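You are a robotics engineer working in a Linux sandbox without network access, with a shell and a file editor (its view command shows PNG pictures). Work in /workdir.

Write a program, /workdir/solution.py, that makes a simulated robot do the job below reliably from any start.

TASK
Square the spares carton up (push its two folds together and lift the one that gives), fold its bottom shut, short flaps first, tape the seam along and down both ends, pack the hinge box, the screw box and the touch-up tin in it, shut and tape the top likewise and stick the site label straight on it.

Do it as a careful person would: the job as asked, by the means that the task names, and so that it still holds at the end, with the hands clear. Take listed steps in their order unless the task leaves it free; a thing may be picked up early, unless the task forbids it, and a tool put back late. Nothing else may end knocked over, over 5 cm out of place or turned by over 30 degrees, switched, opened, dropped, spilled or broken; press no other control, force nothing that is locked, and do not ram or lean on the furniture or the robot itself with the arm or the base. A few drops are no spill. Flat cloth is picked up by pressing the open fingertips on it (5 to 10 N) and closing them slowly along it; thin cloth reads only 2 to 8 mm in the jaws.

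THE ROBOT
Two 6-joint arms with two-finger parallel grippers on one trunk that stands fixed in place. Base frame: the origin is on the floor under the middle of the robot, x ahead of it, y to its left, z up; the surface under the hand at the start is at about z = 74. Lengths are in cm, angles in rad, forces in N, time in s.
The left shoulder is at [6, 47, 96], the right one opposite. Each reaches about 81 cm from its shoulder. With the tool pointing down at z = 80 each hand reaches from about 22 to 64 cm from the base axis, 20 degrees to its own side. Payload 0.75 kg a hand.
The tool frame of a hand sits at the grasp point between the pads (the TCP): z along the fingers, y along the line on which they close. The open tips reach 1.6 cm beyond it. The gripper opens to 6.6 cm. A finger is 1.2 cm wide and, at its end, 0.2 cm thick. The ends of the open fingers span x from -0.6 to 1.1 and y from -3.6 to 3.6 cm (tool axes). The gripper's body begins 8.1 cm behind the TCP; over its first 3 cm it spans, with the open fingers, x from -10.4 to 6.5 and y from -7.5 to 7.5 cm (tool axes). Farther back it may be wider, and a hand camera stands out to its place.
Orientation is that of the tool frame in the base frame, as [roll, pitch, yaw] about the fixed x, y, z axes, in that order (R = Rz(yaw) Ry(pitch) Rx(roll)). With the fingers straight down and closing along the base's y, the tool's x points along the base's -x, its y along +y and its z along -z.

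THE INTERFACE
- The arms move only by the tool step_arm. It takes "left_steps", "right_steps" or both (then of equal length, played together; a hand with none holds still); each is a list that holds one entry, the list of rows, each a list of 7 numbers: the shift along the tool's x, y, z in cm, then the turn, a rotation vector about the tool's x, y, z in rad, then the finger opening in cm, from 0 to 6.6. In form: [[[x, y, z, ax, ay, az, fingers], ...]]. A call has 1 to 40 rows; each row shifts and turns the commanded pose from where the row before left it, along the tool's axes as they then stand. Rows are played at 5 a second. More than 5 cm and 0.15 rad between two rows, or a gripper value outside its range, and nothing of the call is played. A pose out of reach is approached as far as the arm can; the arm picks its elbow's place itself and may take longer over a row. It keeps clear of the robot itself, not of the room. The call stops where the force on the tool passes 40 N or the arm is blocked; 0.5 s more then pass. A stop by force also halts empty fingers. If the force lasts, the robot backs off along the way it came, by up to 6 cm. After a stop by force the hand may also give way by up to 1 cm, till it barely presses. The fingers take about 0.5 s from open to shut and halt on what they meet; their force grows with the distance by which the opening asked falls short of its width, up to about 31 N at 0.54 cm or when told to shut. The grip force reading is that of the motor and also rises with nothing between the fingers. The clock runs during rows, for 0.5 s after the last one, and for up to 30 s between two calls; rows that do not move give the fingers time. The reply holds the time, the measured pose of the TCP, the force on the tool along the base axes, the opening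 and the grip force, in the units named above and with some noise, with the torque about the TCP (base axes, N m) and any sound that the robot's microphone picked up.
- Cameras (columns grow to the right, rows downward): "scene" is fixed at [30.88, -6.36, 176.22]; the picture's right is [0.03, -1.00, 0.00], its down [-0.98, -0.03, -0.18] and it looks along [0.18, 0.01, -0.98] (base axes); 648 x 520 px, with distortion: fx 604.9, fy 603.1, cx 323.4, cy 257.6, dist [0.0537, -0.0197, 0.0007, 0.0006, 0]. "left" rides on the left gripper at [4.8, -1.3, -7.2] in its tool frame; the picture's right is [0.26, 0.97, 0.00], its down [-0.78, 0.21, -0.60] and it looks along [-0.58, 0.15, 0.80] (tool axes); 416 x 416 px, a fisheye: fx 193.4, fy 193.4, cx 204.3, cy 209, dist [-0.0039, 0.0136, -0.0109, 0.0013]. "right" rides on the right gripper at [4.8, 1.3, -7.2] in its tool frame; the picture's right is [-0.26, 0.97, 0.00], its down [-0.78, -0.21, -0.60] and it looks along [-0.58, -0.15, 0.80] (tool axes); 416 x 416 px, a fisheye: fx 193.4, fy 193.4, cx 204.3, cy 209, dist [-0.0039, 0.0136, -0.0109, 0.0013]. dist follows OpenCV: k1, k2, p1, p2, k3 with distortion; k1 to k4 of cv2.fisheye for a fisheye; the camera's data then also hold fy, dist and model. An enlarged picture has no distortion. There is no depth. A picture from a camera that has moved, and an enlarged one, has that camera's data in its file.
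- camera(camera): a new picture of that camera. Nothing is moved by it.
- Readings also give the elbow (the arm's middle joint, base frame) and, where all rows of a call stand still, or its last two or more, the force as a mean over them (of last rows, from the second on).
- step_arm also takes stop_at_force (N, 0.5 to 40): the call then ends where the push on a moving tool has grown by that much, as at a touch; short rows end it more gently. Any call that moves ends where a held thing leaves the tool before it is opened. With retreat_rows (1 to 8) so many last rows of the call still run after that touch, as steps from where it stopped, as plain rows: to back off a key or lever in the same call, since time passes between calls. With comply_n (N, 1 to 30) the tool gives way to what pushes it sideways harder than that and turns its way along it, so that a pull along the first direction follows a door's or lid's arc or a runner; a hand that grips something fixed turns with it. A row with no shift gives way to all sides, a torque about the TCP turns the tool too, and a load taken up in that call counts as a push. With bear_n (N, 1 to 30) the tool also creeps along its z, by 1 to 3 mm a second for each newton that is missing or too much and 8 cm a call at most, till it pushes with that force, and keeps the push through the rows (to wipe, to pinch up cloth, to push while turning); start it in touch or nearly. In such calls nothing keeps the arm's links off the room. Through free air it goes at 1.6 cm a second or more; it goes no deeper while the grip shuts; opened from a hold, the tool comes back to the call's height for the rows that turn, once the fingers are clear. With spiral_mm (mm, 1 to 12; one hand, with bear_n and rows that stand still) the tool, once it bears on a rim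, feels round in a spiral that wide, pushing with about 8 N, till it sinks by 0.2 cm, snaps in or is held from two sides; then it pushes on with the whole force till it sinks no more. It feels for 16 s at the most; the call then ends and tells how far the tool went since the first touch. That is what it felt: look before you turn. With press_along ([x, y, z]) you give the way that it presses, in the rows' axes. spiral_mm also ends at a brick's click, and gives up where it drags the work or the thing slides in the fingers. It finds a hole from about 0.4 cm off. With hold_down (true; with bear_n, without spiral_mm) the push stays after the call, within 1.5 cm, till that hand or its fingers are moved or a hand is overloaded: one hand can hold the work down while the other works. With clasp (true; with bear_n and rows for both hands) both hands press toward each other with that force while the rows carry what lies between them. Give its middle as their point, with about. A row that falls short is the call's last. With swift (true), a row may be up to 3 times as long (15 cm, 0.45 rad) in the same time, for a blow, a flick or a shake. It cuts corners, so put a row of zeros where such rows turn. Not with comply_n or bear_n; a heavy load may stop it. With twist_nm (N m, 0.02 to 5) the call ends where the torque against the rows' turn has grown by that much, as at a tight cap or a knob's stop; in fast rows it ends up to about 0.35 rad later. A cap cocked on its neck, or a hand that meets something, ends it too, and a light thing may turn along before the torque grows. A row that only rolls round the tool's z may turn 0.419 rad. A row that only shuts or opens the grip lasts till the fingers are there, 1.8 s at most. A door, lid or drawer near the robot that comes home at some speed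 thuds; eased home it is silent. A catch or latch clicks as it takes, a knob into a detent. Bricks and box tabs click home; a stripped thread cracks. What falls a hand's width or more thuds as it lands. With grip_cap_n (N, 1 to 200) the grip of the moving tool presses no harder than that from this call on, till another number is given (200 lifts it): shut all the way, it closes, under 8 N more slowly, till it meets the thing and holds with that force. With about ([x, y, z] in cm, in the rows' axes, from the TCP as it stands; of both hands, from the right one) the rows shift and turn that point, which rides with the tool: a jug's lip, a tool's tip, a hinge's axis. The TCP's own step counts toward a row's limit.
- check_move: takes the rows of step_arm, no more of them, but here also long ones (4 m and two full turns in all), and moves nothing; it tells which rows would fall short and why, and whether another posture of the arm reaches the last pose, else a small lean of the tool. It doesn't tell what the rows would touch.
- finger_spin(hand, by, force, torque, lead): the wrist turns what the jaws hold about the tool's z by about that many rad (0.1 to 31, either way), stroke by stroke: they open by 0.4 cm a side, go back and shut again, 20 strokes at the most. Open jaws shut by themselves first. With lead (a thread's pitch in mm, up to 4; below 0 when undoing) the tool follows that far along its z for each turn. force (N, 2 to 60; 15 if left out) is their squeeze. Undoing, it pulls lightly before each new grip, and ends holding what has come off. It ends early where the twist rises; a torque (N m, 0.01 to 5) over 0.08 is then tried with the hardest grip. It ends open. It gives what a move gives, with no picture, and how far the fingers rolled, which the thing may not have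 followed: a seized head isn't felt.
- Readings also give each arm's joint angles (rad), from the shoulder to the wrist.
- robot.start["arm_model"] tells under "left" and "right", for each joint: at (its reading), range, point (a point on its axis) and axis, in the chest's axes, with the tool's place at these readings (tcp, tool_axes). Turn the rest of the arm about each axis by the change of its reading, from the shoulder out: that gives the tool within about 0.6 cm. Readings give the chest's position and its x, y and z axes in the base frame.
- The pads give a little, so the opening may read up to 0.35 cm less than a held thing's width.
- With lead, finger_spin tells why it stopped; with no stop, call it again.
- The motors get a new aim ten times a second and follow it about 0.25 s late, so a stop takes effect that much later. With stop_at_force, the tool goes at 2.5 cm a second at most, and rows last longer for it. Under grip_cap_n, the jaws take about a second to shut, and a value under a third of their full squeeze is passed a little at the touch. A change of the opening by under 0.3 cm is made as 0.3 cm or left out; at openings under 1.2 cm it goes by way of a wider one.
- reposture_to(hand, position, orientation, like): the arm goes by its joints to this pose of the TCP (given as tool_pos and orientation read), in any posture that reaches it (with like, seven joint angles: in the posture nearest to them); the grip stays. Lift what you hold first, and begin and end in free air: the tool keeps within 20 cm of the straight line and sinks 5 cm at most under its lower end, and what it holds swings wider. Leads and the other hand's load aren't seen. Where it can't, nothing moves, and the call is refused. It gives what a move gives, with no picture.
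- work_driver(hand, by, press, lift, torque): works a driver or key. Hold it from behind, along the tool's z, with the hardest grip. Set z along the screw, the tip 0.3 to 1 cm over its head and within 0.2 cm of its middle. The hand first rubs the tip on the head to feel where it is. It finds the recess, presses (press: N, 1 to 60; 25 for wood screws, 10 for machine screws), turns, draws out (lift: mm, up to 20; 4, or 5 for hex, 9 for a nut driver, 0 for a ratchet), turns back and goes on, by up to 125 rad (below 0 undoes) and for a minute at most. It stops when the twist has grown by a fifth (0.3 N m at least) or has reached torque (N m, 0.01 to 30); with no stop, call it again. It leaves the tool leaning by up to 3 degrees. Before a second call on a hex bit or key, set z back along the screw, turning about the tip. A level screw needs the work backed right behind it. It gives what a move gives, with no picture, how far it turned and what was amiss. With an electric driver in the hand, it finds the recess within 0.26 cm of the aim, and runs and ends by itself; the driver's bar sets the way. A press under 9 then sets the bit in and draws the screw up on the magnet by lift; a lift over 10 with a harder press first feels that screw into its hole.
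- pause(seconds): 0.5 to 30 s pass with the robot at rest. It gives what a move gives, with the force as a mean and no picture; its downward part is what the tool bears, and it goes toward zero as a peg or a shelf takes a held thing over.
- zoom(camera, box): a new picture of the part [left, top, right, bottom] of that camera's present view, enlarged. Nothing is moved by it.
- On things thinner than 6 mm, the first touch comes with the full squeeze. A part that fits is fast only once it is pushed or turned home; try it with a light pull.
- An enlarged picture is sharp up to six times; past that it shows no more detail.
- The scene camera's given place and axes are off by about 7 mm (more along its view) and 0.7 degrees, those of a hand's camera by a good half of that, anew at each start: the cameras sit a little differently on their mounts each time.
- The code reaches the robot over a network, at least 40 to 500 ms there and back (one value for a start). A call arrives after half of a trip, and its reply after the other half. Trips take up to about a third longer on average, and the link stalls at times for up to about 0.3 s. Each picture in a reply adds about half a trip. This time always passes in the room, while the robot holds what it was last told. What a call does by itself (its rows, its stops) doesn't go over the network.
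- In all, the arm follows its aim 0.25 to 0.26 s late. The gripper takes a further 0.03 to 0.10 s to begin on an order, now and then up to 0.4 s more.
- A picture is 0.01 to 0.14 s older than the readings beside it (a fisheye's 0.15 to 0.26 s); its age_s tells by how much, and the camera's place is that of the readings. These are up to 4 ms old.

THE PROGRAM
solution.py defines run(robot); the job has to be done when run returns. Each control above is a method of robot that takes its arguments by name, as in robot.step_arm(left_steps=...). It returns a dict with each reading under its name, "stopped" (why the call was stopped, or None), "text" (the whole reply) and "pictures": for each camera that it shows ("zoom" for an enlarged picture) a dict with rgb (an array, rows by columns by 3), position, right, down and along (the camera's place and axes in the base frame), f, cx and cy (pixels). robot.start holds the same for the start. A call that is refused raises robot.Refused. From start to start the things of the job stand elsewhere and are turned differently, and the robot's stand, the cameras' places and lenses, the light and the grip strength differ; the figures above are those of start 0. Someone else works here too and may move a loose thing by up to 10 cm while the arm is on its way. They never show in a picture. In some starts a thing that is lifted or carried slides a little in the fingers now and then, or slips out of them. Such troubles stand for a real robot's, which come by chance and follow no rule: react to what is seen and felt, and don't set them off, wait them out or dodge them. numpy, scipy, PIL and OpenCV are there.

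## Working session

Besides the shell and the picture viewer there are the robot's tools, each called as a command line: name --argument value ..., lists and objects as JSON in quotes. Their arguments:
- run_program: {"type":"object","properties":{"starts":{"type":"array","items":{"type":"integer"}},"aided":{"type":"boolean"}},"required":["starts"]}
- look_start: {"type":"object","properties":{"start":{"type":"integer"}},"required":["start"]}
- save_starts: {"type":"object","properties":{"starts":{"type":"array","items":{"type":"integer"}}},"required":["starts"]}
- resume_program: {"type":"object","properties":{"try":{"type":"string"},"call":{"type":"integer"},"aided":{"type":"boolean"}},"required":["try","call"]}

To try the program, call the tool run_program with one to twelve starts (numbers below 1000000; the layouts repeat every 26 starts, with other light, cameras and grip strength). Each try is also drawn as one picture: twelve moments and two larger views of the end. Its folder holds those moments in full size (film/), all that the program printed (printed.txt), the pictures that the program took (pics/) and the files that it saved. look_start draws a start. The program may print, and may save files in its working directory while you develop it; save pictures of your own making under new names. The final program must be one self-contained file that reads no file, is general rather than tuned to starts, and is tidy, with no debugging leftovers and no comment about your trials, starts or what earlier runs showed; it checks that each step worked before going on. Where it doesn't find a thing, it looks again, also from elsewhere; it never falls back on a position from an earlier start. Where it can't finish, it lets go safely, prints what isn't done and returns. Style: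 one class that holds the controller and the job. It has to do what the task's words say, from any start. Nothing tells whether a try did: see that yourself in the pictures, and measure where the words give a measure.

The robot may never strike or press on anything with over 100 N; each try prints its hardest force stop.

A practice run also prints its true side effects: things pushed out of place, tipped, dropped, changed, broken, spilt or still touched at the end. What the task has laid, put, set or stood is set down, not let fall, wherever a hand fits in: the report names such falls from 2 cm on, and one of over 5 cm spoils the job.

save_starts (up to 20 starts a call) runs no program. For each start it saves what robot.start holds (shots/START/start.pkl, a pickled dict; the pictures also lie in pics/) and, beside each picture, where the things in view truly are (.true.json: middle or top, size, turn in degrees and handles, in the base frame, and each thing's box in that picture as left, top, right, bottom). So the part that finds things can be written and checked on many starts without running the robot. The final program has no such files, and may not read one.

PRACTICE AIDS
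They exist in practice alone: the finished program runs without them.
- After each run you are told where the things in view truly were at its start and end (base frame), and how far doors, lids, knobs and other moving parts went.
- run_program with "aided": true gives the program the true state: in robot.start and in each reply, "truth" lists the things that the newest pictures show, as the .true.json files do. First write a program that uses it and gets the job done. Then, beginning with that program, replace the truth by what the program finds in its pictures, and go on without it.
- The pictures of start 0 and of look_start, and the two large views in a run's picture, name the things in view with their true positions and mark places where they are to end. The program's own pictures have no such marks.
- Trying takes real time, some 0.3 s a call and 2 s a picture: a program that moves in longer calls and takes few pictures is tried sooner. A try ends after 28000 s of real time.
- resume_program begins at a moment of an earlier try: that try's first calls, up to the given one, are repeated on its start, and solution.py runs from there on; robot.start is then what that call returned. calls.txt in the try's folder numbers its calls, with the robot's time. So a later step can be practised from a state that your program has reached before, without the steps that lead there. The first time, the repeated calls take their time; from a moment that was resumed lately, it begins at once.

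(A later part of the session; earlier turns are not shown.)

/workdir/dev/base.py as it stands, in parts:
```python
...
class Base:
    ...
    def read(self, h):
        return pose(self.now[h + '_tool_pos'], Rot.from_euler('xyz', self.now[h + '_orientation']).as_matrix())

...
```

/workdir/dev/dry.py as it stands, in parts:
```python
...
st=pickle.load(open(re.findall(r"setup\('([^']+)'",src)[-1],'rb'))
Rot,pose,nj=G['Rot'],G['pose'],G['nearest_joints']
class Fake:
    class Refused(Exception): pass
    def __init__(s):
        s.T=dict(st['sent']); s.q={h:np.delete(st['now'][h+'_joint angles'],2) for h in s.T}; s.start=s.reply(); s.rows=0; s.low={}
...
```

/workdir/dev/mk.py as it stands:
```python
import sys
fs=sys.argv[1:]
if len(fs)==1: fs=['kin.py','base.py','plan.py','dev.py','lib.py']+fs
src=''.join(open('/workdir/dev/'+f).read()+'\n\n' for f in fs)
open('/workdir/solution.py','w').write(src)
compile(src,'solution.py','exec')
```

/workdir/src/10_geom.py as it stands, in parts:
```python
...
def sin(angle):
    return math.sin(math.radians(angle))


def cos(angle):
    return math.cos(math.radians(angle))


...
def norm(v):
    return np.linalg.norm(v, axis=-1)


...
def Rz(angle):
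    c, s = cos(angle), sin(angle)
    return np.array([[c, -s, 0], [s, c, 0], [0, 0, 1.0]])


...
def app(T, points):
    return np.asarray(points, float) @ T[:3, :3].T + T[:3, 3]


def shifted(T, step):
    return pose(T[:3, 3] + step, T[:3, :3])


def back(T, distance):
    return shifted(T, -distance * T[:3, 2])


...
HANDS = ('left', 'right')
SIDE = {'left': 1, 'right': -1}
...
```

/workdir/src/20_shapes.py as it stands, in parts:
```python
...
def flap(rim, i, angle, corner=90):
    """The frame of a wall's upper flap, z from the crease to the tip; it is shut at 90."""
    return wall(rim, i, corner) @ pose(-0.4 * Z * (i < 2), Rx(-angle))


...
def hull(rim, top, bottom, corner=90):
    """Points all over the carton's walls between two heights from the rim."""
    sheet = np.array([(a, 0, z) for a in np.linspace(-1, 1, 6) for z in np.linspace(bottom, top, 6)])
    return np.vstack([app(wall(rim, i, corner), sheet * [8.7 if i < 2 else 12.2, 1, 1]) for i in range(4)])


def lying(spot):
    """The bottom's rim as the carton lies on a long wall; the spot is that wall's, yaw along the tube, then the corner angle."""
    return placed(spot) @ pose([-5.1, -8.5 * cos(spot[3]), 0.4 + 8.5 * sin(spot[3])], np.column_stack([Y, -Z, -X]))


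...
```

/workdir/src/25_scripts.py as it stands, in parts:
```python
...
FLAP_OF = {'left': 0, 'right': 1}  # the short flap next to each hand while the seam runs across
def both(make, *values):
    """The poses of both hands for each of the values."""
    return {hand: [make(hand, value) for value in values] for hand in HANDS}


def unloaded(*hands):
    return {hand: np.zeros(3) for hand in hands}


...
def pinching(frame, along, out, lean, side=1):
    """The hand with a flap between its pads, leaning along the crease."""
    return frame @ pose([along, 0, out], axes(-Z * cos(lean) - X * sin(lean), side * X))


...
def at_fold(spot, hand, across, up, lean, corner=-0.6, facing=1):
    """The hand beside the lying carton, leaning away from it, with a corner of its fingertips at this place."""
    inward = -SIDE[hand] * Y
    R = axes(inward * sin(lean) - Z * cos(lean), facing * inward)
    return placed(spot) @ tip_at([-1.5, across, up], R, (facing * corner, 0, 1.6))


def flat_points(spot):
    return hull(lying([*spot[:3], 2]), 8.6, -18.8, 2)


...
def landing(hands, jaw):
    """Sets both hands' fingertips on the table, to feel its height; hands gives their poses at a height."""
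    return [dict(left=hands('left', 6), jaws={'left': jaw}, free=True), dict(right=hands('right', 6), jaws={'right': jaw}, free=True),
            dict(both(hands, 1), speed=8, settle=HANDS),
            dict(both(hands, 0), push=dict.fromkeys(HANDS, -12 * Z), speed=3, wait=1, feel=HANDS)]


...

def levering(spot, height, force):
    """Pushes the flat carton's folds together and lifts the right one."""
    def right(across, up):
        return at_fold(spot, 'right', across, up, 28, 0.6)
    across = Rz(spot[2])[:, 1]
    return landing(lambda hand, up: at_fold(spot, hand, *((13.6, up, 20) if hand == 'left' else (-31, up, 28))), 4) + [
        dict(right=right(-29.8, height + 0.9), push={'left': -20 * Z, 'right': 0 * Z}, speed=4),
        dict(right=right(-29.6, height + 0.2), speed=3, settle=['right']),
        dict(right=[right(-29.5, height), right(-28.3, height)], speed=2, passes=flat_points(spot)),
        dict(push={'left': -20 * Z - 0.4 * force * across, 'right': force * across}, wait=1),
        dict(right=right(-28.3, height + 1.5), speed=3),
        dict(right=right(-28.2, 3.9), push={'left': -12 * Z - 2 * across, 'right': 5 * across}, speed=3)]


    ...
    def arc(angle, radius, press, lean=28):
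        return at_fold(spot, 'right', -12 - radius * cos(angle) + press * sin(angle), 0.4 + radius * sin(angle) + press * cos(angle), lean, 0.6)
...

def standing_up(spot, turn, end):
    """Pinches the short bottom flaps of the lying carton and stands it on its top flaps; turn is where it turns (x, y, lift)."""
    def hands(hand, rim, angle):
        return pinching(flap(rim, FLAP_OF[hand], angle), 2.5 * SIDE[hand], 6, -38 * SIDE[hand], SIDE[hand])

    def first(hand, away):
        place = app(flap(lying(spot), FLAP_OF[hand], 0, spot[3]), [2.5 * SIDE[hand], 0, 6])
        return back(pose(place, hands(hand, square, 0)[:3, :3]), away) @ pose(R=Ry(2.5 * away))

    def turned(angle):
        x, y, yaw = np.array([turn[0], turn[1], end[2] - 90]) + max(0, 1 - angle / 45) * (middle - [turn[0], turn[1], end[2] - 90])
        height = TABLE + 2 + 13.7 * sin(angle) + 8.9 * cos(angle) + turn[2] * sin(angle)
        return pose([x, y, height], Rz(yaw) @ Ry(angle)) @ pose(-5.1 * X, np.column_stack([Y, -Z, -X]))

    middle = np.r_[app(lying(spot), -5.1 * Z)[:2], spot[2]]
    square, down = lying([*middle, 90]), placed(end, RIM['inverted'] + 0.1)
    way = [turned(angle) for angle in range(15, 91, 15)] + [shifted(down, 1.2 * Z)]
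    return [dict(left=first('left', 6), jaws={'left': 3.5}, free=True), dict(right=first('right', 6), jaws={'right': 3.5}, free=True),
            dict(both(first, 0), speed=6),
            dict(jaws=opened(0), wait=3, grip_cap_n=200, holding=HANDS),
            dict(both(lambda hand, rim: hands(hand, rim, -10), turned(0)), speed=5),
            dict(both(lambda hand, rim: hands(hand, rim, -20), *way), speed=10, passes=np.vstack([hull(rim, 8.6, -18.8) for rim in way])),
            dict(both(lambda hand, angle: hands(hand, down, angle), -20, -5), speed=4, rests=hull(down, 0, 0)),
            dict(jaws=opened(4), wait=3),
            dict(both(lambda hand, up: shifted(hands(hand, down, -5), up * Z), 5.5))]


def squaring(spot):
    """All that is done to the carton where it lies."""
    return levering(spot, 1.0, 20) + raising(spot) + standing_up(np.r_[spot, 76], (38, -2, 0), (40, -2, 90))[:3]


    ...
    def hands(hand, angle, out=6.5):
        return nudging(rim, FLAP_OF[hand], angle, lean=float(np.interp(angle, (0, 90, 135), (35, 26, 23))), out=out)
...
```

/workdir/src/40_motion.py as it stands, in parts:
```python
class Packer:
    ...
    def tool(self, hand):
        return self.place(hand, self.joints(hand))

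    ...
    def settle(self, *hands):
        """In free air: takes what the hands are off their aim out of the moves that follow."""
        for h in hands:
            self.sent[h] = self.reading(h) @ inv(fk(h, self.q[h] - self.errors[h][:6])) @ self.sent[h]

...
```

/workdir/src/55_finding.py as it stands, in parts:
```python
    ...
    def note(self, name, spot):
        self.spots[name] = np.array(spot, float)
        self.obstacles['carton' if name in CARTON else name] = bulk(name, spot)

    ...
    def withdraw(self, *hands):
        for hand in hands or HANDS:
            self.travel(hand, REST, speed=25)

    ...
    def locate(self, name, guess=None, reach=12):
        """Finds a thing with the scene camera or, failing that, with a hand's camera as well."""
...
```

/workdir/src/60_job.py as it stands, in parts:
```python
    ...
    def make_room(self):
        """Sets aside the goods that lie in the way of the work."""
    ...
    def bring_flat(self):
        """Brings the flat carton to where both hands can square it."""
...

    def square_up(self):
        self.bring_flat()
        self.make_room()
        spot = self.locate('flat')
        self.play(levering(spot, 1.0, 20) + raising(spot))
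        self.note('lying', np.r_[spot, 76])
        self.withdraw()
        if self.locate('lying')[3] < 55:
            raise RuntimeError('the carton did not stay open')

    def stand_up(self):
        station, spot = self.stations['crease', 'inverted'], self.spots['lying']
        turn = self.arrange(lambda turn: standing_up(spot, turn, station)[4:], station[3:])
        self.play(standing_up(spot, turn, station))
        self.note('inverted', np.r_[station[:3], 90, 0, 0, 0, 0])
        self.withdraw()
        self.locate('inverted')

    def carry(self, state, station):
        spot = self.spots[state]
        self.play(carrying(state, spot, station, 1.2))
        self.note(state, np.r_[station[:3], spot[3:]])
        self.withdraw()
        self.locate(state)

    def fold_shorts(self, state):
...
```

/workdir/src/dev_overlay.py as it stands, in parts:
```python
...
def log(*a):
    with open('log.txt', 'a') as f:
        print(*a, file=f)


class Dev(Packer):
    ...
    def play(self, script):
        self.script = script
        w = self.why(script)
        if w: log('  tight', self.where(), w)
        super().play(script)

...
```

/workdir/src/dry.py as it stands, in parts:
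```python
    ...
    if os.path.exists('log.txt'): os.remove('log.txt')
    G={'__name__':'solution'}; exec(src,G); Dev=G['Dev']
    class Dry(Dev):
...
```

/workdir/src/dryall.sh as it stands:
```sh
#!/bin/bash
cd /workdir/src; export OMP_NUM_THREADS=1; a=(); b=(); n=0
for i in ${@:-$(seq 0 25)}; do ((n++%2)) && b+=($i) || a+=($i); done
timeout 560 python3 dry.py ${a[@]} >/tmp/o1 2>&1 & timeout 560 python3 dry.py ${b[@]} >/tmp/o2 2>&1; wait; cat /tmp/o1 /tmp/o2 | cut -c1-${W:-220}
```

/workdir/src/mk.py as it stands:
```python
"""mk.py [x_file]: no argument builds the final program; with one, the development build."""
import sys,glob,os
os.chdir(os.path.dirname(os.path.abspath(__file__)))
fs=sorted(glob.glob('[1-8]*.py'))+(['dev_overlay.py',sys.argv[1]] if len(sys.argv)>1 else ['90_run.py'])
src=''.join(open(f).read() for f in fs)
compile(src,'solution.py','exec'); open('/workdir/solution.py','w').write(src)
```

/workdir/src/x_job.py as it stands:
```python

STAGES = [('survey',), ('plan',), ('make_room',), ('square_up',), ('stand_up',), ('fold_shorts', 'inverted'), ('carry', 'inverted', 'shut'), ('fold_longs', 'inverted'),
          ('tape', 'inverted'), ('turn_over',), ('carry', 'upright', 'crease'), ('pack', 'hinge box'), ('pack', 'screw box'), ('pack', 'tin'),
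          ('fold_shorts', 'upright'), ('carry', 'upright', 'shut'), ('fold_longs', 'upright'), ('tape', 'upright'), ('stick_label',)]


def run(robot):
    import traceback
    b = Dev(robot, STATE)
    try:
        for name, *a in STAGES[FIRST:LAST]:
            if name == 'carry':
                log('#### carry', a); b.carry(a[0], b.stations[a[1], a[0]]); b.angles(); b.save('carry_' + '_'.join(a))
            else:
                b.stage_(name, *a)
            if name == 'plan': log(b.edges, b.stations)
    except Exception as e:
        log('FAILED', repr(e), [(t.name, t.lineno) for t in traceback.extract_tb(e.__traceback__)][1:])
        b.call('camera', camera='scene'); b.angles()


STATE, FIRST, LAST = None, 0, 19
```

```bash
cd /workdir/runs; cut -c1-150 063_start26/log.txt | awk '/^---/{n++} n<2 || /^---|  T |find|NOTE|FAIL/ || (n>=2 && /R p/ && !/p\[ *[0-9.]+ +[-0-9.]+ +(1[01][0-9]|8[0-9])/)' | sed 's/bbf.*bw=/bw=/' | head -100
```

```text
[85]  L p[ 31.1  42.1 110.3] e[-0.2 -0.2 -0.4] F[ 1. -1. -2.] w6.19
[86]  R p[ 31.3 -42.3 111.4] e[ 0.2 -0.1 -0.1] F[4. 0. 2.] w6.6
  find flat  share [1.] [ 50.2 -10.9   0.5] true [ 50.  -11.5   0. ]
[88]  L p[48.7  3.4 81.1] e[ 0.1  0.1 -0.6] F[-7.  7.  1.] w4.99
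[89]  R p[ 49.1 -41.6  81.3] e[ 0.1  0.1 -0.3] F[-5.  0.  1.] w5.0
[90]  L p[48.5  3.6 76.6] e[-0.1  0.2 -0.1] F[-0. -1.  2.] w4.99 R p[ 48.9 -41.8  76.7] e[-0.1 -0.1  0.1] F[ 2. -0.  1.] w5.0
[91]  L p[48.5  3.7 75.6] e[-0.1  0.4 -0.1] F[-7.  7. 20.] w4.88 R p[ 48.7 -41.9  75.6] e[-0.3 -0.1  0. ] F[-6. -1. 19.] w4.92
[92]  L p[48.4  3.6 76.6] e[-0.2  0.3  0. ] F[ 4. -4. -4.] w4.99 R p[ 48.6 -41.8  76.6] e[-0.4 -0.1 -0. ] F[ 0. -1. -5.] w5.0
[93]  L p[48.9  2.5 75.7] e[ 0.3  0.3 -0.1] F[-8.  8.  2.] w4.99 R p[ 49.1 -40.5  75.9] e[ 0.2 -0.   0. ] F[-5. -3.  2.] w5.0
[94]  L p[49.   2.5 75.7] e[ 0.4  0.3 -0.1] F[-6. 11.  2.] w4.99 R p[ 49.3 -40.5  75.8] e[ 0.3 -0.  -0. ] F[-2. -6.  2.] w5.0
[95]  L p[44.6  4.4 76. ] e[0.4 0.3 0.2] F[ 8. -3. -5.] w4.99 R p[ 42.1 -38.5  76.1] e[ 0.2 -0.   0.2] F[ 6. -3. -4.] w5.0
[96]  L p[44.5  4.4 76. ] e[0.3 0.3 0.2] F[ 2. -2. -4.] w4.99 R p[ 42.1 -38.4  76.1] e[0.1 0.1 0.3] F[ 2.  1. -4.] w5.0
[97]  L p[44.6  5.8 82.9] e[0.3 0.2 0.3] F[ 0. -0. -4.] w4.99 R p[ 42.  -40.1  82.8] e[ 0.1 -0.1  0.1] F[-1.  0. -3.] w5.0
[98]  L p[ 31.   42.4 110.4] e[-0.3  0.1 -0.3] F[ 4. -1.  2.] w4.99
[99]  R p[ 30.8 -42.3 111.4] e[-0.3 -0.  -0.1] F[ 0. -0. -3.] w5.0
== shifted call 99 t 208
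  find flat  share [0.97] [45.1 -8.9 -2.9] true [44.9 -9.5 -3. ]
--- height 1.0 F 20
[101]  L p[44.3  4.7 81.6] e[-0.  -0.  -0.1] F[-6.  6.  1.] w3.98
[102]  R p[ 42.2 -39.9  81.7] e[ 0.2  0.1 -0. ] F[0. 0. 2.] w4.0
[103]  L p[44.3  5.  76.5] e[-0.1  0.2 -0.2] F[ 0. -1.  2.] w3.98 R p[ 42.  -40.1  76.8] e[-0.  -0.1  0.1] F[ 0. -1.  2.] w4.0
[104]  L p[44.3  5.1 75.6] e[-0.   0.4 -0.1] F[-6.  7. 18.] w3.94 R p[ 41.8 -40.2  75.6] e[-0.3 -0.2 -0.1] F[-9. -2. 17.] w3.91
[105]  L p[44.4  5.2 75.6] e[ 0.   0.4 -0.1] F[-5.  7. 27.] w3.88 R p[ 42.1 -39.8  77.2] e[0.  0.  0.3] F[ 3. -0. -4.] w4.0
[106]  R p[ 41.8 -39.6  76.2] e[-0.2  0.1 -0. ] F[-3. -0.  3.] w4.0
[107]  R p[ 42.4 -38.7  76. ] e[ 0.3 -0.4 -0. ] F[-5. -2.  2.] w4.0
[108]  L p[44.4  5.2 75.5] e[ 0.   0.5 -0.2] F[-5. 15. 29.] w3.88 R p[ 42.6 -38.7  75.9] e[ 0.5 -0.3 -0.1] F[ -1. -21.   1.] w4.0
[109]  R p[ 42.8 -38.5  78. ] e[ 0.7 -0.1  0.5] F[  3. -19.  -4.] w4.0
       T bw=171 lw=9 rw=9 | spares [44.9, -8.6, 74.2] y-94.0 t0 | inside [40.5, -8.3, 82.9] y-94.0 tNo
[112]  R p[ 42.3 -38.6  76.1] e[ 0.2 -0.2  0. ] F[ -3. -23.   3.] w4.0
[113]  L p[44.3  5.2 75.6] e[-0.   0.4 -0.1] F[-10.  12.  15.] w3.88 R p[ 42.5 -38.7  76. ] e[ 0.4 -0.3 -0.1] F[-3. -3.  2.] w4.0
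[114]  L p[44.8  5.8 79.2] e[0.4 0.1 0.5] F[ 7. -6. -4.] w3.98 R p[ 42.4 -39.9  79. ] e[0.4 0.1 0.3] F[ 5.  1. -4.] w4.0
[115]  L p[44.7  5.9 84.3] e[0.3 0.3 0.6] F[ 2. -0. -3.] w3.98 R p[ 42.4 -40.   84.1] e[ 0.3 -0.   0.4] F[-1.  1. -4.] w4.0
[116]  L p[ 31.1  42.3 110.7] e[-0.2  0.  -0. ] F[ 5. -0.  1.] w3.98
[117]  R p[ 30.9 -42.1 111.3] e[-0.2  0.1 -0.3] F[ 0. -0. -3.] w4.0
  find flat  share [0.98] [45.2 -8.1 -3.3] true [45.  -8.7 -4. ]
--- height 1.0 F 14
[121]  L p[44.3  5.6 76.7] e[-0.2  0.1  0. ] F[ 1. -1.  2.] w3.98 R p[ 41.9 -39.3  76.7] e[-0.  -0.1  0. ] F[-0. -0.  2.] w4.0
[122]  L p[44.2  5.9 75.6] e[-0.3  0.4 -0.2] F[-7.  6. 19.] w3.9 R p[ 41.6 -39.4  75.6] e[-0.3 -0.1 -0.1] F[-11.  -2.  18.] w3.97
[123]  L p[44.2  5.9 75.6] e[-0.3  0.4 -0.1] F[-8.  6. 25.] w3.86 R p[ 41.8 -39.   77.1] e[-0.1  0.1  0.2] F[ 0. -0. -4.] w4.0
[124]  R p[ 41.8 -38.7  76.3] e[-0.1  0.1  0.1] F[-3. -1.  2.] w4.0
[125]  R p[ 42.5 -38.   75.9] e[ 0.5 -0.4 -0.1] F[-5. -4.  4.] w4.0
[126]  L p[44.2  5.9 75.6] e[-0.3  0.4 -0.2] F[-9. 15. 26.] w3.86 R p[ 42.5 -38.   75.9] e[ 0.5 -0.4 -0.1] F[ -2. -15.   2.] w4.0
[127]  R p[ 42.5 -37.8  78. ] e[ 0.5 -0.2  0.5] F[  4. -13.  -5.] w4.0
       T bw=171 lw=9 rw=9 | spares [45.1, -8.0, 74.2] y-94.0 t0 | inside [40.6, -7.6, 82.9] y-94.0 tNo
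[130]  R p[ 42.3 -38.   76.2] e[ 0.3 -0.4  0.1] F[ -5. -16.   3.] w4.0
[131]  L p[44.5  5.8 75.6] e[ 0.   0.3 -0.1] F[-6.  6. 11.] w3.96 R p[ 42.4 -38.1  75.9] e[ 0.4 -0.5 -0.2] F[-3. -2.  0.] w4.0
[132]  L p[44.9  6.9 79.1] e[0.3 0.5 0.4] F[ 7. -6. -4.] w3.98 R p[ 42.2 -39.3  78.9] e[ 0.3 -0.1  0.2] F[ 6. -1. -4.] w4.0
  find flat  share [0.97] [45.4 -7.5 -3.9] true [45.2 -8.  -4. ]
--- height 1.0 F 9
[139]  L p[44.7  6.3 76.3] e[-0.1  0.1 -0.4] F[-0.  0.  1.] w3.98 R p[ 41.6 -38.7  76.7] e[-0.3 -0.2  0. ] F[-2.  0.  3.] w4.0
[140]  L p[44.8  6.3 75.6] e[-0.1  0.2 -0.1] F[-4.  5. 17.] w3.92 R p[ 41.7 -38.8  75.5] e[-0.1 -0.2 -0.2] F[-10.  -3.  22.] w4.1
[141]  L p[44.8  6.3 75.6] e[-0.1  0.2 -0.1] F[-4.  4. 25.] w3.88 R p[ 42.1 -38.4  77.2] e[ 0.3 -0.   0.3] F[ 1. -0. -4.] w4.0
[142]  R p[ 42.  -38.2  76.1] e[ 0.2  0.  -0.1] F[-5. -0.  2.] w4.0
[143]  R p[ 42.4 -37.6  76. ] e[ 0.5 -0.7 -0. ] F[-4. -4.  3.] w4.0
[144]  L p[44.8  6.3 75.5] e[-0.1  0.2 -0.2] F[-8. 10. 25.] w3.88 R p[ 42.5 -37.6  76. ] e[ 0.6 -0.7  0. ] F[ -4. -12.   2.] w4.0
[145]  R p[ 42.7 -37.4  78. ] e[ 0.7 -0.5  0.5] F[  4. -10.  -6.] w4.0
       T bw=171 lw=9 rw=9 | spares [45.3, -7.5, 74.2] y-95.0 t0 | inside [40.8, -7.2, 82.8] y-95.0 tNo
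[148]  R p[ 42.3 -37.5  76.2] e[ 0.4 -0.6  0.1] F[ -4. -13.   3.] w4.0
[149]  L p[44.8  6.3 75.6] e[-0.1  0.2 -0.1] F[-8.  8. 17.] w3.85 R p[ 42.6 -37.6  76.1] e[ 0.7 -0.7  0. ] F[-3. -4.  1.] w4.0
[150]  L p[45.3  7.1 78.9] e[0.4 0.1 0.2] F[ 6. -5. -5.] w3.98 R p[ 42.1 -38.5  79.2] e[0.3 0.1 0.5] F[ 5.  0. -4.] w4.0
  find flat  share [1.] [45.5 -7.  -4.4] true [45.3 -7.6 -5. ]
--- height 0.8 F 20
[157]  L p[45.   6.8 76.6] e[ 0.   0.1 -0.1] F[0. 1. 2.] w3.98 R p[ 41.6 -38.1  76.8] e[-0.  -0.1  0.1] F[ 0. -0.  2.] w4.0
[158]  L p[45.   7.  75.5] e[ 0.   0.4 -0.2] F[-3.  5. 17.] w3.94 R p[ 41.4 -38.2  75.6] e[-0.2 -0.1 -0.1] F[-7. -3. 21.] w3.97
[159]  L p[45.1  7.1 75.5] e[ 0.   0.4 -0.2] F[-4.  5. 26.] w3.88 R p[ 41.6 -37.8  76.8] e[-0.   0.1  0.1] F[ 1.  0. -4.] w4.0
[160]  R p[ 41.6 -37.6  75.9] e[-0.1  0.1 -0.1] F[-4. -1.  3.] w4.0
[161]  R p[ 42.1 -36.8  75.7] e[ 0.3 -0.4 -0.1] F[-4. -3.  2.] w4.0
[162]  L p[45.   7.1 75.5] e[ 0.   0.4 -0.2] F[-7. 14. 24.] w3.89 R p[ 42.2 -36.8  75.7] e[ 0.5 -0.4 -0.1] F[ -5. -20.   1.] w4.0
[163]  R p[ 42.3 -36.6  77.7] e[ 0.5 -0.2  0.4] F[  1. -19.  -4.] w4.0
       T bw=172 lw=8 rw=8 | spares [45.4, -6.8, 74.2] y-95.0 t0 | inside [41.0, -6.4, 82.8] y-95.0 tNo
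[166]  R p[ 42.2 -36.7  76. ] e[ 0.4 -0.3  0.1] F[ -4. -22.   3.] w4.01
[167]  L p[45.   7.1 75.6] e[ 0.   0.4 -0.1] F[-10.  11.  13.] w3.89 R p[ 42.3 -36.8  76. ] e[ 0.6 -0.4  0.1] F[-1. -2.  2.] w4.0
[168]  L p[45.5  7.7 79. ] e[0.4 0.2 0.3] F[ 6. -5. -4.] w3.98 R p[ 41.8 -38.   79.1] e[ 0.2 -0.   0.4] F[ 4.  0. -5.] w4.0
  find flat  share [0.99] [45.6 -6.3 -4.7] true [45.4 -6.8 -5. ]
--- height 1.15 F 20
[175]  L p[45.1  7.5 76.6] e[-0.1  0.1 -0.1] F[ 1. -1.  3.] w3.98 R p[ 41.2 -37.3  76.5] e[-0.3 -0.  -0.2] F[-4. -0.  3.] w4.0
[176]  L p[45.   7.7 75.6] e[-0.2  0.3 -0.2] F[-4.  5. 18.] w3.9 R p[ 41.4 -37.4  75.6] e[-0.1 -0.2 -0.1] F[-8. -3. 16.] w4.09
[177]  L p[45.   7.7 75.6] e[-0.2  0.3 -0.1] F[-4.  4. 27.] w3.88 R p[ 41.7 -37.2  77.4] e[ 0.2 -0.   0.4] F[-1. -0. -4.] w4.0
[178]  R p[ 41.9 -36.9  76.4] e[0.3 0.  0.1] F[-5. -0.  3.] w4.0
[179]  R p[ 42.1 -35.7  76.3] e[ 0.4 -0.1  0.1] F[-2. -1.  2.] w4.0
[180]  L p[45.2  7.6 75.6] e[-0.1  0.2 -0.2] F[-3. 11. 23.] w3.92 R p[ 40.8 -31.9  76.5] e[-0.9  3.7  0.3] F[-3. -1.  1.] w4.0
[181]  R p[ 40.9 -31.8  78.6] e[-0.7  3.8  1. ] F[ 5.  2. -4.] w4.0
       T bw=178 lw=2 | spares [45.7, -6.2, 74.6] y-96.0 t2 | inside [41.2, -6.0, 83.3] y-96.0 tNone
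[184]  R p[ 40.7 -31.9  76.9] e[-0.9  3.7  0.6] F[-5. -0.  2.] w4.0
[185]  L p[45.2  7.6 75.6] e[-0.1  0.2 -0.1] F[-5.  5. 13.] w3.89 R p[ 42.1 -35.4  76.5] e[0.5 0.2 0.2] F[0. 0. 2.] w4.0
[186]  L p[45.7  8.5 79. ] e[0.4 0.2 0.2] F[ 7. -5. -4.] w3.98 R p[ 41.7 -37.3  79.2] e[ 0.2 -0.1  0.5] F[ 4.  1. -4.] w4.0
  find flat  share [1.] [45.9 -5.7 -5.5] true [45.7 -6.2 -6. ]
--- height 0.65 F 20
[193]  L p[45.6  8.1 76.6] e[-0.1  0.2 -0.1] F[-0.  0.  2.] w3.98 R p[ 41.  -36.7  76.5] e[-0.3 -0.1 -0.2] F[-3. -0.  2.] w4.0
[194]  L p[45.6  8.2 75.5] e[-0.   0.3 -0.2] F[-4.  5. 19.] w3.89 R p[ 41.1 -36.8  75.6] e[-0.2 -0.2 -0.1] F[-10.  -3.  16.] w3.91
[195]  L p[45.6  8.3 75.5] e[-0.1  0.3 -0.2] F[-5.  6. 23.] w3.89 R p[ 41.7 -36.5  77. ] e[0.3 0.  0.4] F[ 1. -0. -4.] w4.0
[196]  R p[ 41.7 -36.2  76. ] e[0.3 0.1 0.1] F[-5. -1.  4.] w4.0
[197]  R p[ 41.8 -35.6  75.6] e[ 0.3 -0.5 -0. ] F[-5. -2.  3.] w4.0
[198]  L p[45.7  8.3 75.5] e[-0.   0.3 -0.2] F[-2. 12. 25.] w4.02 R p[ 41.8 -35.5  75.6] e[ 0.3 -0.4 -0.1] F[ -6. -21.   1.] w4.0
[199]  R p[ 42.  -35.3  77.7] e[ 0.5 -0.3  0.5] F[  2. -23.  -5.] w4.0
       T bw=178 lw=2 rw=2 | spares [45.9, -5.7, 74.8] y-97.0 t3 | inside [41.5, -4.7, 83.5] y-97.0 tNo
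[202]  R p[ 41.8 -35.4  75.9] e[ 0.3 -0.4  0.1] F[ -6. -22.   2.] w4.0
[203]  L p[45.7  8.2 75.6] e[ 0.   0.3 -0.1] F[-3.  6. 16.] w3.9 R p[ 41.9 -35.4  75.7] e[ 0.3 -0.4 -0.1] F[-2. -4.  2.] w4.0
[204]  L p[46.1  9.  79. ] e[0.4 0.1 0.3] F[ 6. -5. -5.] w3.98 R p[ 41.6 -36.6  79.1] e[0.2 0.  0.4] F[ 5.  0. -4.] w4.0
```

```bash
cd /workdir/src; python3 - <<'E'
s=open('25_scripts.py').read()
a=s.index("def levering("); b=s.index("def standing_up(")
s=s[:a]+'''def arc(spot, angle, radius, press=0.0, lean=28):
    """The right hand on the short wall next to it, as that wall stands at this angle."""
    return at_fold(spot, 'right', -12 - radius * cos(angle) + press * sin(angle), 0.4 + radius * sin(angle) + press * cos(angle), lean, 0.6)


def squeezing(spot, height, force):
    """Pushes the flat carton's folds together, each at the height of its crease."""
    def right(across, up):
        return at_fold(spot, 'right', across, up, 28, 0.6)
    across = Rz(spot[2])[:, 1]
    return landing(lambda hand, up: at_fold(spot, hand, *((13.6, up, 20) if hand == 'left' else (-31, up, 28))), 4) + [
        dict(right=right(-29.8, height + 0.9), push={'left': -16 * Z, 'right': 0 * Z}, speed=4),
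        dict(right=right(-29.6, height + 0.2), speed=3, settle=['right']),
        dict(right=[right(-29.5, height), right(-28.4, height)], speed=2, passes=flat_points(spot)),
        dict(push={'left': -16 * Z - 0.4 * force * across, 'right': force * across}, wait=1)]


def levering(spot):
    """Lifts the right fold while it is still pushed."""
    across = Rz(spot[2])[:, 1]
    return [dict(right=arc(spot, 7, 16.5), speed=3),
            dict(right=[arc(spot, angle, 16.5) for angle in (13, 24, 35)], speed=4,
                 push={'left': [-14 * Z - 0.4 * force * across for force in (10, 6, 4)], 'right': [force * across for force in (10, 6, 4)]})]


def lowering(spot):
    """Lays the lifted fold down again."""
    return [dict(right=[arc(spot, angle, 16.4) for angle in (24, 13, 3)], push={'left': -8 * Z}, speed=5),
            dict(push=unloaded(*HANDS)),
            dict(left=[at_fold(spot, 'left', 14.5, up, 20) for up in (1, 7)], right=[at_fold(spot, 'right', -31, up, 28) for up in (2, 7)])]


def raising(spot):
    """Swings the right fold up and far beyond square, as the card springs back."""
    return [dict(left=at_fold(spot, 'left', 13.6, -0.1, 40), right=arc(spot, 45, 16.4, -0.2), push={'left': -8 * Z, 'right': 0 * Z}, speed=5),
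            dict(right=[arc(spot, angle, 16.4, -0.3) for angle in (60, 75, 90)], speed=6),
            dict(push=unloaded('left')),
            dict(left=[at_fold(spot, 'left', 15.5, 1, 40), at_fold(spot, 'left', 30, 19, 30)]),
            dict(right=[arc(spot, angle, 16.7, 0.2 * (angle > 120)) for angle in range(100, 141, 10)], speed=7,
                 passes=np.vstack([hull(lying([*spot[:3], angle]), 8.6, -18.8, angle) for angle in (110, 135)])),
            dict(right=[arc(spot, angle, 15, 0.6, 28 if angle > 110 else 45) for angle in range(135, 59, -15)], speed=8),
            dict(right=shifted(arc(spot, 60, 18, -2, 45), 8 * Z))]


'''+s[b:]
s=s.replace("levering(spot, 1.0, 20) + raising(spot)","squeezing(spot, 0.9, 17) + levering(spot) + raising(spot)")
s=s.replace('''    def hands(hand, rim, angle):
        return pinching(flap(rim, FLAP_OF[hand], angle), 2.5 * SIDE[hand], 6, -38 * SIDE[hand], SIDE[hand])
''','''    def hands(hand, rim, angle, out=6, lean=38):
        return pinching(flap(rim, FLAP_OF[hand], angle), 2.5 * SIDE[hand], out, -lean * SIDE[hand], SIDE[hand])
''')
s=s.replace("dict(both(lambda hand, up: shifted(hands(hand, down, -5), up * Z), 5.5))]","dict(both(lambda hand, out: hands(hand, down, -5, out, 22), 11.5))]")
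open('25_scripts.py','w').write(s)
s=open('60_job.py').read()
a=s.index("    def square_up("); b=s.index("    def stand_up(")
s=s[:a]+'''    def square_up(self):
        def span():
            return norm(app(self.tool('left'), [0.6, 0, 1.6]) - app(self.tool('right'), [0.6, 0, 1.6]))
        for height, force in ((0.9, 16), (1.0, 18), (0.78, 20), (0.9, 22), (1.1, 18), (0.7, 22)):
            self.bring_flat()
            self.make_room()
            spot = self.locate('flat')
            self.play(squeezing(spot, height, force))
            shut = span()
            if shut > 39.5:
                self.play(levering(spot))
                if span() < shut - 0.9:
                    break
                self.play(lowering(spot)[:1])
            self.play(lowering(spot)[1:])
            self.withdraw()
        else:
            raise RuntimeError('the flat carton does not give')
        self.play(raising(spot))
        self.note('lying', np.r_[spot, 76])
        self.withdraw()
        if self.locate('lying')[3] < 55:
            raise RuntimeError('the carton did not stay open')

'''+s[b:]
open('60_job.py','w').write(s)
s=open('x_job.py').read()
s=s.replace("STATE, FIRST, LAST = None, 0, 19","STATE, FIRST, LAST = None, 0, 19")
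open('x_job.py','w').write(s)
E
cat > st.sh <<'E'
#!/bin/bash
# st.sh RUN_DIR|- STATE_NAME FIRST LAST : build the dev program resuming from a saved state
cd /workdir/src; s=None; [ "$1" != - ] && s="'/workdir/runs/$1/$2.pkl'" && grep "^== $2 " ../runs/$1/log.txt
sed -i "s|^STATE, FIRST, LAST = .*|STATE, FIRST, LAST = $s, $3, $4|" x_job.py; python3 mk.py x_job.py
E
chmod +x st.sh; ./st.sh - - 0 19; ./dryall.sh 0 12 13 24 | grep -v stick_label;  ./st.sh 061_start26 make_room 3 19
```

```text
0 261 s cpu 5 
    FAILED RuntimeError('the flat carton does not give') [('stage_', 1752), ('square_up', 1536)]
13 233 s cpu 9 
    tight bring_flat:1514 r2gun#8=-0.6 r3gun#9=-1.2 r4gun#8=-0.6 r5gun#9=-1.0 r7gun#9=-0.5 c7gun=-1.2 
    FAILED RuntimeError('the flat carton does not give') [('stage_', 1752), ('square_up', 1536)]
12 64 s cpu 13 
    FAILED RuntimeError('the left hand cannot reach [43. -6. 76.]') [('stage_', 1752), ('square_up', 1526), ('play', 1687), ('play', 1168), ('move', 1716), ('move', 963), ('rows', 934), ('posture', 920)]
24 227 s cpu 8 
    FAILED RuntimeError('the flat carton does not give') [('stage_', 1752), ('square_up', 1536)]
== make_room call 84 t 177
```

```bash
cd /workdir/src; sed -i "s/G={'__name__':'solution'}; exec(src,G); Dev=G\['Dev'\]/G={'__name__':'solution'}; exec(src,G); Dev=G['Dev']; G['STIFFNESS']=G['STIFFNESS']*1e4; G['TRAIL_UP']=G['TRAIL_UP']*0; G['TRAIL_DOWN']=G['TRAIL_DOWN']*0/" dry.py; ./st.sh - - 0 19; ./dryall.sh 0 12 13 24 | grep -v stick_label;  ./st.sh 061_start26 make_room 3 19
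```

```text
0 763 s cpu 6 
13 316 s cpu 7 
    tight bring_flat:1514 r2gun#8=-0.6 r3gun#9=-1.2 r4gun#8=-0.6 r5gun#9=-1.0 r7gun#9=-0.5 c7gun=-1.2 
    tight turn_over:1606 l2reach=0.3 l2j2=-2.5 l4reach=0.3 l4j2=-2.5 
    FAILED RuntimeError('the work is out of reach') [('stage_', 1752), ('turn_over', 1606), ('play', 1687), ('play', 1160)]
12 64 s cpu 9 
    FAILED RuntimeError('the left hand cannot reach [43. -6. 76.]') [('stage_', 1752), ('square_up', 1526), ('play', 1687), ('play', 1168), ('move', 1716), ('move', 963), ('rows', 934), ('posture', 920)]
24 314 s cpu 6 
    tight turn_over:1606 l2reach=0.4 l2j2=-1.2 l4reach=0.4 l4j2=-1.2 
    FAILED RuntimeError('the work is out of reach') [('stage_', 1752), ('turn_over', 1606), ('play', 1687), ('play', 1160)]
== make_room call 84 t 177
```

resume_program --try "061_start26" --call 84 --aided true

```text
start 26: the program ran to its end; ended at 327 s after 64 calls; force stops 1, the hardest at 43 N; side effects: site carton is still touched; site carton back is still touched; picture: runs/064_start26/film.png
truly, at the start (base frame, cm): spares carton middle [50.0, -11.5, 74.2], turned -90.0 degrees; hinge box middle [45.9, 22.0, 75.8], turned -91.0 degrees; spares carton inside top [45.5, -11.5, 82.8], turned -90.0 degrees; screw box middle [46.3, 9.3, 75.9], turned -115.0 degrees; touch-up tin middle [33.6, 8.6, 76.0], turned -113.0 degrees; site label middle [60.5, 13.0, 81.5], turned -90.0 degrees; spares carton back bottom flap middle [40.6, -28.5, 75.2], turned to 0.0 degrees (shut 90.0, open 0.0); spares carton back wall middle [50.0, -28.5, 75.2], turned to 178.0 degrees (shut 90.0, open 0.0); spares carton front bottom flap middle [40.6, -11.5, 74.2], turned to 0.0 degrees (shut 90.0, open 0.0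); spares carton left bottom flap middle [41.0, -8.0, 74.9], turned to 0.0 degrees (shut 90.0, open 0.0); spares carton left wall middle [50.0, -8.0, 74.9], turned to 2.0 degrees (shut 90.0, open 0.0); spares carton back top flap middle [59.4, -28.5, 75.2], turned to 0.0 degrees (shut 90.0, open 0.0); spares carton front top flap middle [59.4, -11.5, 74.2], turned to 0.0 degrees (shut 90.0, open 0.0); spares carton left top flap middle [59.0, -8.0, 74.9], turned to 0.0 degrees (shut 90.0, open 0.0); label feeder middle [63.1, 13.0, 77.7], turned -90.0 degrees; red tape gun middle [50.9, -53.3, 76.9], turned 5.0 degrees
truly, at the end (base frame, cm): spares carton middle [29.3, -2.2, 87.6], turned -22.0 degrees; hinge box middle [46.6, 26.4, 75.8], turned 0.0 degrees; screw box middle [60.2, 26.4, 75.9], turned -90.0 degrees; touch-up tin middle [36.7, 36.4, 76.0], turned -113.0 degrees; site label middle [60.5, 13.0, 81.5], turned -90.0 degrees; spares carton front bottom flap middle [29.3, -2.2, 97.0], turned to 0.1 degrees (shut 90.0, open 0.0); spares carton back bottom flap middle [46.5, -1.9, 97.0], turned to -1.3 degrees (shut 90.0, open 0.0); spares carton left bottom flap middle [26.7, 2.7, 96.6], turned to -1.1 degrees (shut 90.0, open 0.0); spares carton right bottom flap middle [49.0, -6.7, 96.6], turned to 1.7 degrees (shut 90.0, open 0.0); spares carton back wall middle [46.4, -2.0, 87.6], turned to 158.6 degrees (shut 90.0, open 0.0); spares carton left wall middle [26.7, 2.6, 87.6], turned to 21.4 degrees (shut 90.0, open 0.0); spares carton right wall middle [49.0, -6.7, 87.6], turned to 21.4 degrees (shut 90.0, open 0.0); spares carton back top flap middle [46.5, -1.8, 78.3], turned to -1.6 degrees (shut 90.0, open 0.0); spares carton right top flap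 middle [49.0, -6.8, 78.6], turned to -0.6 degrees (shut 90.0, open 0.0); spares carton left top flap middle [26.8, 2.6, 78.6], turned to 0.2 degrees (shut 90.0, open 0.0); spares carton front top flap middle [29.1, -2.6, 78.3], turned to -6.2 degrees (shut 90.0, open 0.0)
truly, parts that move: spares carton back bottom flap turns from 90 (shut) to 0 (open) degrees: 0 at the start, -1.3 to 0.1 on the way, -1.3 at the end; spares carton back wall turns from 90 (shut) to 0 (open) degrees: 178 at the start, 45 to 178 on the way, 158.6 at the end; spares carton front bottom flap turns from 90 (shut) to 0 (open) degrees: 0 at the start, 0 to 0.9 on the way, 0.1 at the end; spares carton left bottom flap turns from 90 (shut) to 0 (open) degrees: 0 at the start, -17.3 to 2.3 on the way, -1.1 at the end; spares carton left wall turns from 90 (shut) to 0 (open) degrees: 2 at the start, 2 to 135 on the way, 21.4 at the end; spares carton back top flap turns from 90 (shut) to 0 (open) degrees: 0 at the start, -1.6 to 1.7 on the way, -1.6 at the end; spares carton front top flap turns from 90 (shut) to 0 (open) degrees: 0 at the start, -6.2 to 0.1 on the way, -6.2 at the end; spares carton left top flap turns from 90 (shut) to 0 (open) degrees: 0 at the start, 0 to 0.2 on the way, 0.2 at the end
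```

```bash
cd /workdir/runs; cut -c1-190 064_start26/log.txt | tail -n +16; ls 064_start26/pics 064_start26/film | tr '\n' ' '
```

```text
[99] bring_flat:1514 L p[47.8  2.8 81.5] e[ 0.1 -0.4 -0.2] F[-7.  6.  1.] w4.99
[100] bring_flat:1514 R p[ 49.3 -41.7  81.7] e[0.1 0.2 0. ] F[-5. -0.  3.] w5.0
[101] bring_flat:1514 L p[47.5  3.3 76.6] e[-0.1  0.2 -0.1] F[ 1. -1.  2.] w4.99 R p[ 49.1 -42.   76.7] e[-0.1 -0.1  0. ] F[ 1. -0.  3.] w5.0
[102] bring_flat:1514 L p[47.5  3.5 75.5] e[-0.1  0.4 -0.2] F[-3.  4. 21.] w4.86 R p[ 48.8 -42.1  75.6] e[-0.4 -0.2  0. ] F[-10.  -1.  20.] w4.91
[103] bring_flat:1514 L p[47.5  3.4 76.6] e[-0.1  0.3  0.1] F[ 5. -4. -3.] w4.99 R p[ 48.9 -42.   76.9] e[-0.3 -0.1  0.2] F[ 3. -0. -4.] w5.0
[104] bring_flat:1514 L p[47.9  2.3 75.7] e[ 0.3  0.4 -0.1] F[-8.  8.  2.] w4.99 R p[ 49.  -40.7  75.7] e[-0.1  0.  -0.1] F[-4. -1.  1.] w5.0
[105] bring_flat:1514 L p[48.1  2.3 75.7] e[ 0.4  0.3 -0. ] F[1. 6. 1.] w5.0 R p[ 49.2 -40.8  75.8] e[ 0.  -0.  -0.1] F[-4. -7.  2.] w5.0
[106] bring_flat:1514 L p[47.1  0.  75.6] e[ 0.5  0.5 -0.2] F[-8. 14.  3.] w4.99 R p[ 42.3 -42.7  76.2] e[0.3 0.2 0.3] F[ 4. -4. -5.] w5.0
[107] bring_flat:1514 L p[46.9 -0.2 75.7] e[ 0.3  0.3 -0.1] F[-6.  7.  3.] w5.0 R p[ 42.3 -42.7  76.3] e[0.3 0.2 0.4] F[ 6.  0. -4.] w5.0
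[108] bring_flat:1514 L p[47.4  1.4 83.2] e[0.6 0.4 0.7] F[ 3. -2. -4.] w4.99 R p[ 42.  -44.3  82.9] e[0.1 0.1 0.2] F[-0.  0. -4.] w5.0
[109] bring_flat:1516 L p[ 31.4  42.7 110.5] e[ 0.1  0.5 -0.2] F[ 5. -1.  2.] w4.99
[110] bring_flat:1516 R p[ 31.1 -42.2 111.8] e[0.  0.1 0.3] F[ 0. -1. -4.] w5.0
  find flat  share [0.99] [ 46.8 -13.5  -5.8] true [ 46.6 -14.   -6. ]
  find flat  share [0.99] [ 46.8 -13.5  -5.8] true [ 46.6 -14.   -6. ]
[113] square_up:1526 L p[46.7 -0.  81.3] e[ 0.  -0.2 -0.4] F[-8.  8.  2.] w3.98
[114] square_up:1526 R p[ 42.4 -44.1  81.4] e[ 0.2  0.3 -0.3] F[2. 1. 2.] w4.0
[115] square_up:1526 L p[46.5  0.1 76.7] e[-0.2 -0.  -0. ] F[ 0. -1.  1.] w3.98 R p[ 41.9 -44.4  76.8] e[-0.3 -0.   0.1] F[-2.  0.  2.] w4.0
[116] square_up:1526 L p[46.5  0.4 75.6] e[-0.2  0.3 -0.1] F[-1.  2. 17.] w3.88 R p[ 41.9 -44.5  75.5] e[-0.2 -0.1 -0.1] F[-7.  0. 13.] w4.06
[117] square_up:1526 L p[46.5  0.5 75.6] e[-0.2  0.3 -0.1] F[-9.  8. 23.] w3.88 R p[ 42.1 -44.3  77.1] e[-0.  -0.1  0.3] F[ 0. -0. -4.] w4.0
[118] square_up:1526 R p[ 42.2 -44.   76.1] e[0. 0. 0.] F[-3.  0.  3.] w4.0
[119] square_up:1526 R p[ 42.3 -43.3  75.8] e[-0.  -0.5 -0.1] F[-2. -2.  2.] w4.0
[120] square_up:1526 L p[46.5  0.5 75.6] e[-0.2  0.3 -0.1] F[-2.  9. 22.] w3.84 R p[ 42.3 -43.3  75.8] e[-0.  -0.4 -0.1] F[ -4. -17.   2.] w4.0
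[121] square_up:1529 R p[ 42.5 -43.   78. ] e[ 0.1 -0.2  0.5] F[  1. -16.  -4.] w4.0
[122] square_up:1529 L p[46.5  0.5 75.6] e[-0.2  0.3 -0.1] F[-4.  5. 19.] w3.88 R p[ 42.8 -40.2  85.3] e[ 0.2 -0.2  0.3] F[-1. -5. -3.] w4.0
[123] square_up:1537 L p[46.9  1.3 75.4] e[ 0.2  0.6 -0.1] F[ 5. -4.  0.] w3.98 R p[ 43.1 -39.   87.2] e[ 0.3 -0.8  0.2] F[ 2. -3. -3.] w4.0
[124] square_up:1537 R p[ 44.7 -27.5  92.5] e[ 0.7 -0.6  0.6] F[-4. -4.  8.] w3.98
[125] square_up:1537 L p[47.   1.3 75.4] e[ 0.3  0.6 -0.1] F[ 7. -5. -6.] w3.98
[126] square_up:1537 L p[48.8 17.3 94.9] e[0.5 0.5 0.2] F[ 1. -0. -3.] w3.98
[127] square_up:1537 R p[ 46.  -14.   86.6] e[ 0.7 -0.3  0.5] F[-7. -5. 10.] w4.02
[128] square_up:1537 R p[ 43.3 -34.   88.3] e[ 0.1 -0.2 -0.1] F[0. 1. 2.] w4.0
[129] square_up:1537 R p[ 43.  -37.6  97.8] e[ 0.1 -0.1  0.1] F[ 1.  0. -3.] w4.0
[130] square_up:1539 L p[ 31.3  42.7 110.6] e[ 0.   0.5 -0.1] F[ 5. -2.  1.] w3.98
[131] square_up:1539 R p[ 30.8 -42.3 111.6] e[-0.2 -0.   0. ] F[ 2. -0. -2.] w4.0
  find lying  share [0.76 0.76] [ 47.5 -11.4  -6.9  72.4] true [ 47.4 -11.8  -7.   71.1]
       T bbf=0 rbf=-0 btf=0 rtf=-0 bw=109 | spares [47.4, -11.8, 74.2] y-97.0 t0 | inside [43.0, -11.2, 82.8] y-97.0 tNone
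== square_up call 132 t 283
#### stand_up () t=283 cpu=2
[133] stand_up:1546 L p[33.8  0.9 84. ] e[0.4 0.1 0.1] F[-2.  6.  2.] w3.49
[134] stand_up:1546 R p[ 31.  -23.3  83.9] e[0.5 0.2 0.2] F[-2. -5.  1.] w3.5
[135] stand_up:1546 L p[38.   0.  80.1] e[-0.1 -0.2 -0.1] F[-2.  6.  3.] w3.49 R p[ 35.3 -24.1  80.1] e[ 0.2 -0.1  0. ] F[-2. -3.  3.] w3.5
[136] stand_up:1546 L p[38.2 -0.1 80.1] e[ 0.1 -0.2 -0. ] F[-0.  2.  2.] w0.23 R p[ 35.4 -24.2  80.1] e[ 0.3 -0.1  0. ] F[-2. -3.  3.] w0.25
[137] stand_up:1546 L p[37.9  0.2 82.3] e[-0.3 -0.3 -0.1] F[ 2. -7. -4.] w0.24 R p[ 35.3 -25.8  82.7] e[ 0.2 -0.   0.3] F[ 2.  4. -6.] w0.25
[138] stand_up:1546 L p[34.6 13.2 99.2] e[-0.4 -0.3 -0.1] F[ 8. -8. -0.] w0.24 R p[ 34.9 -14.9  99.1] e[-0.   0.1 -0.3] F[1. 2. 2.] w0.25
[139] stand_up:1546 L p[34.7 11.7 98.4] e[-0.2 -0.3 -0.1] F[-8.  6.  2.] w0.24 R p[ 35.1 -13.7  98.1] e[ 0.2 -0.3 -0.3] F[-8. -6. -2.] w0.24
[140] stand_up:1546 L p[34.8 11.7 98.3] e[-0.1 -0.3 -0.2] F[ 0. -1.  2.] w4.03 R p[ 35.1 -13.7  98.2] e[ 0.2 -0.3 -0.3] F[-8. -7. -2.] w4.04
[141] stand_up:1546 L p[ 34.8  12.4 103.9] e[-0.1 -0.1 -0.1] F[ 7. -8.  4.] w4.03 R p[ 35.1 -14.2 103.9] e[ 0.2 -0.3 -0. ] F[8. 7. 2.] w4.04
[142] stand_up:1548 L p[ 31.4  42.3 110.2] e[ 0.1  0.1 -0.5] F[ 3. -1.  2.] w4.03
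[143] stand_up:1548 R p[ 31.4 -42.7 111.2] e[ 0.3 -0.5 -0.4] F[5. 1. 4.] w4.04
  find inverted  share [0.51 0.51] [37.5 -1.7 94.  83.7 -2.9 -6.3 -1.6  2.9] true [37.4 -1.3 93.  84.6 -4.  -6.6  0.8  0.1]
       T fbf=1 lbf=-4 rbf=-7 rtf=0 lw=85 rw=85 | spares [28.8, -1.7, 87.2] y-87.0 t89 | inside [37.4, -1.3, 91.9] y-87.0 tNone
== stand_up call 144 t 315
#### fold_shorts ('inverted',) t=315 cpu=3
[145] fold_shorts:1560 L p[ 36.3  16.4 101.3] e[ 0.1 -0.1  0.3] F[-2.  3.  0.] w3.04
[146] fold_shorts:1560 R p[ 38.7 -19.7 101.2] e[-0.1  0.2  0.1] F[-5. -2. -1.] w3.04
  NOTE 147 stopped in row 13 (left hand): the force on the tool passed its limit at 43 N (the readings are from after the stop); the commanded pose is now the measured one
[147] fold_shorts:1560 L p[37.1  4.  94.1] e[0. 0. 0.] F[-0.  1.  6.] w3.06 R p[38.7 -7.3 93.9] e[0. 0. 0.] F[-2. -1.  3.] w3.02
FAILED RuntimeError('a move ended early: stopped in row 13 (left hand): the force on the tool passed its limit at 43 N (the readings are from after the stop); the commanded pose is now the m
       T bbf=-1 fbf=0 lbf=-1 rbf=2 btf=-2 ltf=0 rtf=-1 bw=159 lw=21 rw=21 | spares [29.3, -2.2, 87.6] y-22.0 t90 | inside [32.5, 5.9, 92.1] y-22.0 tNone
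064_start26/film: 00_177s.png 01_178s.png 02_198s.png 03_206s.png 04_230s.png 05_233s.png 06_246s.png 07_261s.png 08_283s.png 09_305s.png 10_327s.png 11_327s.png  064_start26/pics: 107_left.json 107_left.png 108_scene.json 108_scene.png 123_scene.json 123_scene.png 138_scene.json 138_scene.png 139_scene.json 139_scene.png 162_scene.json 162_scene.png 175_scene.json 175_scene.png 179_scene.json 179_scene.png 
```

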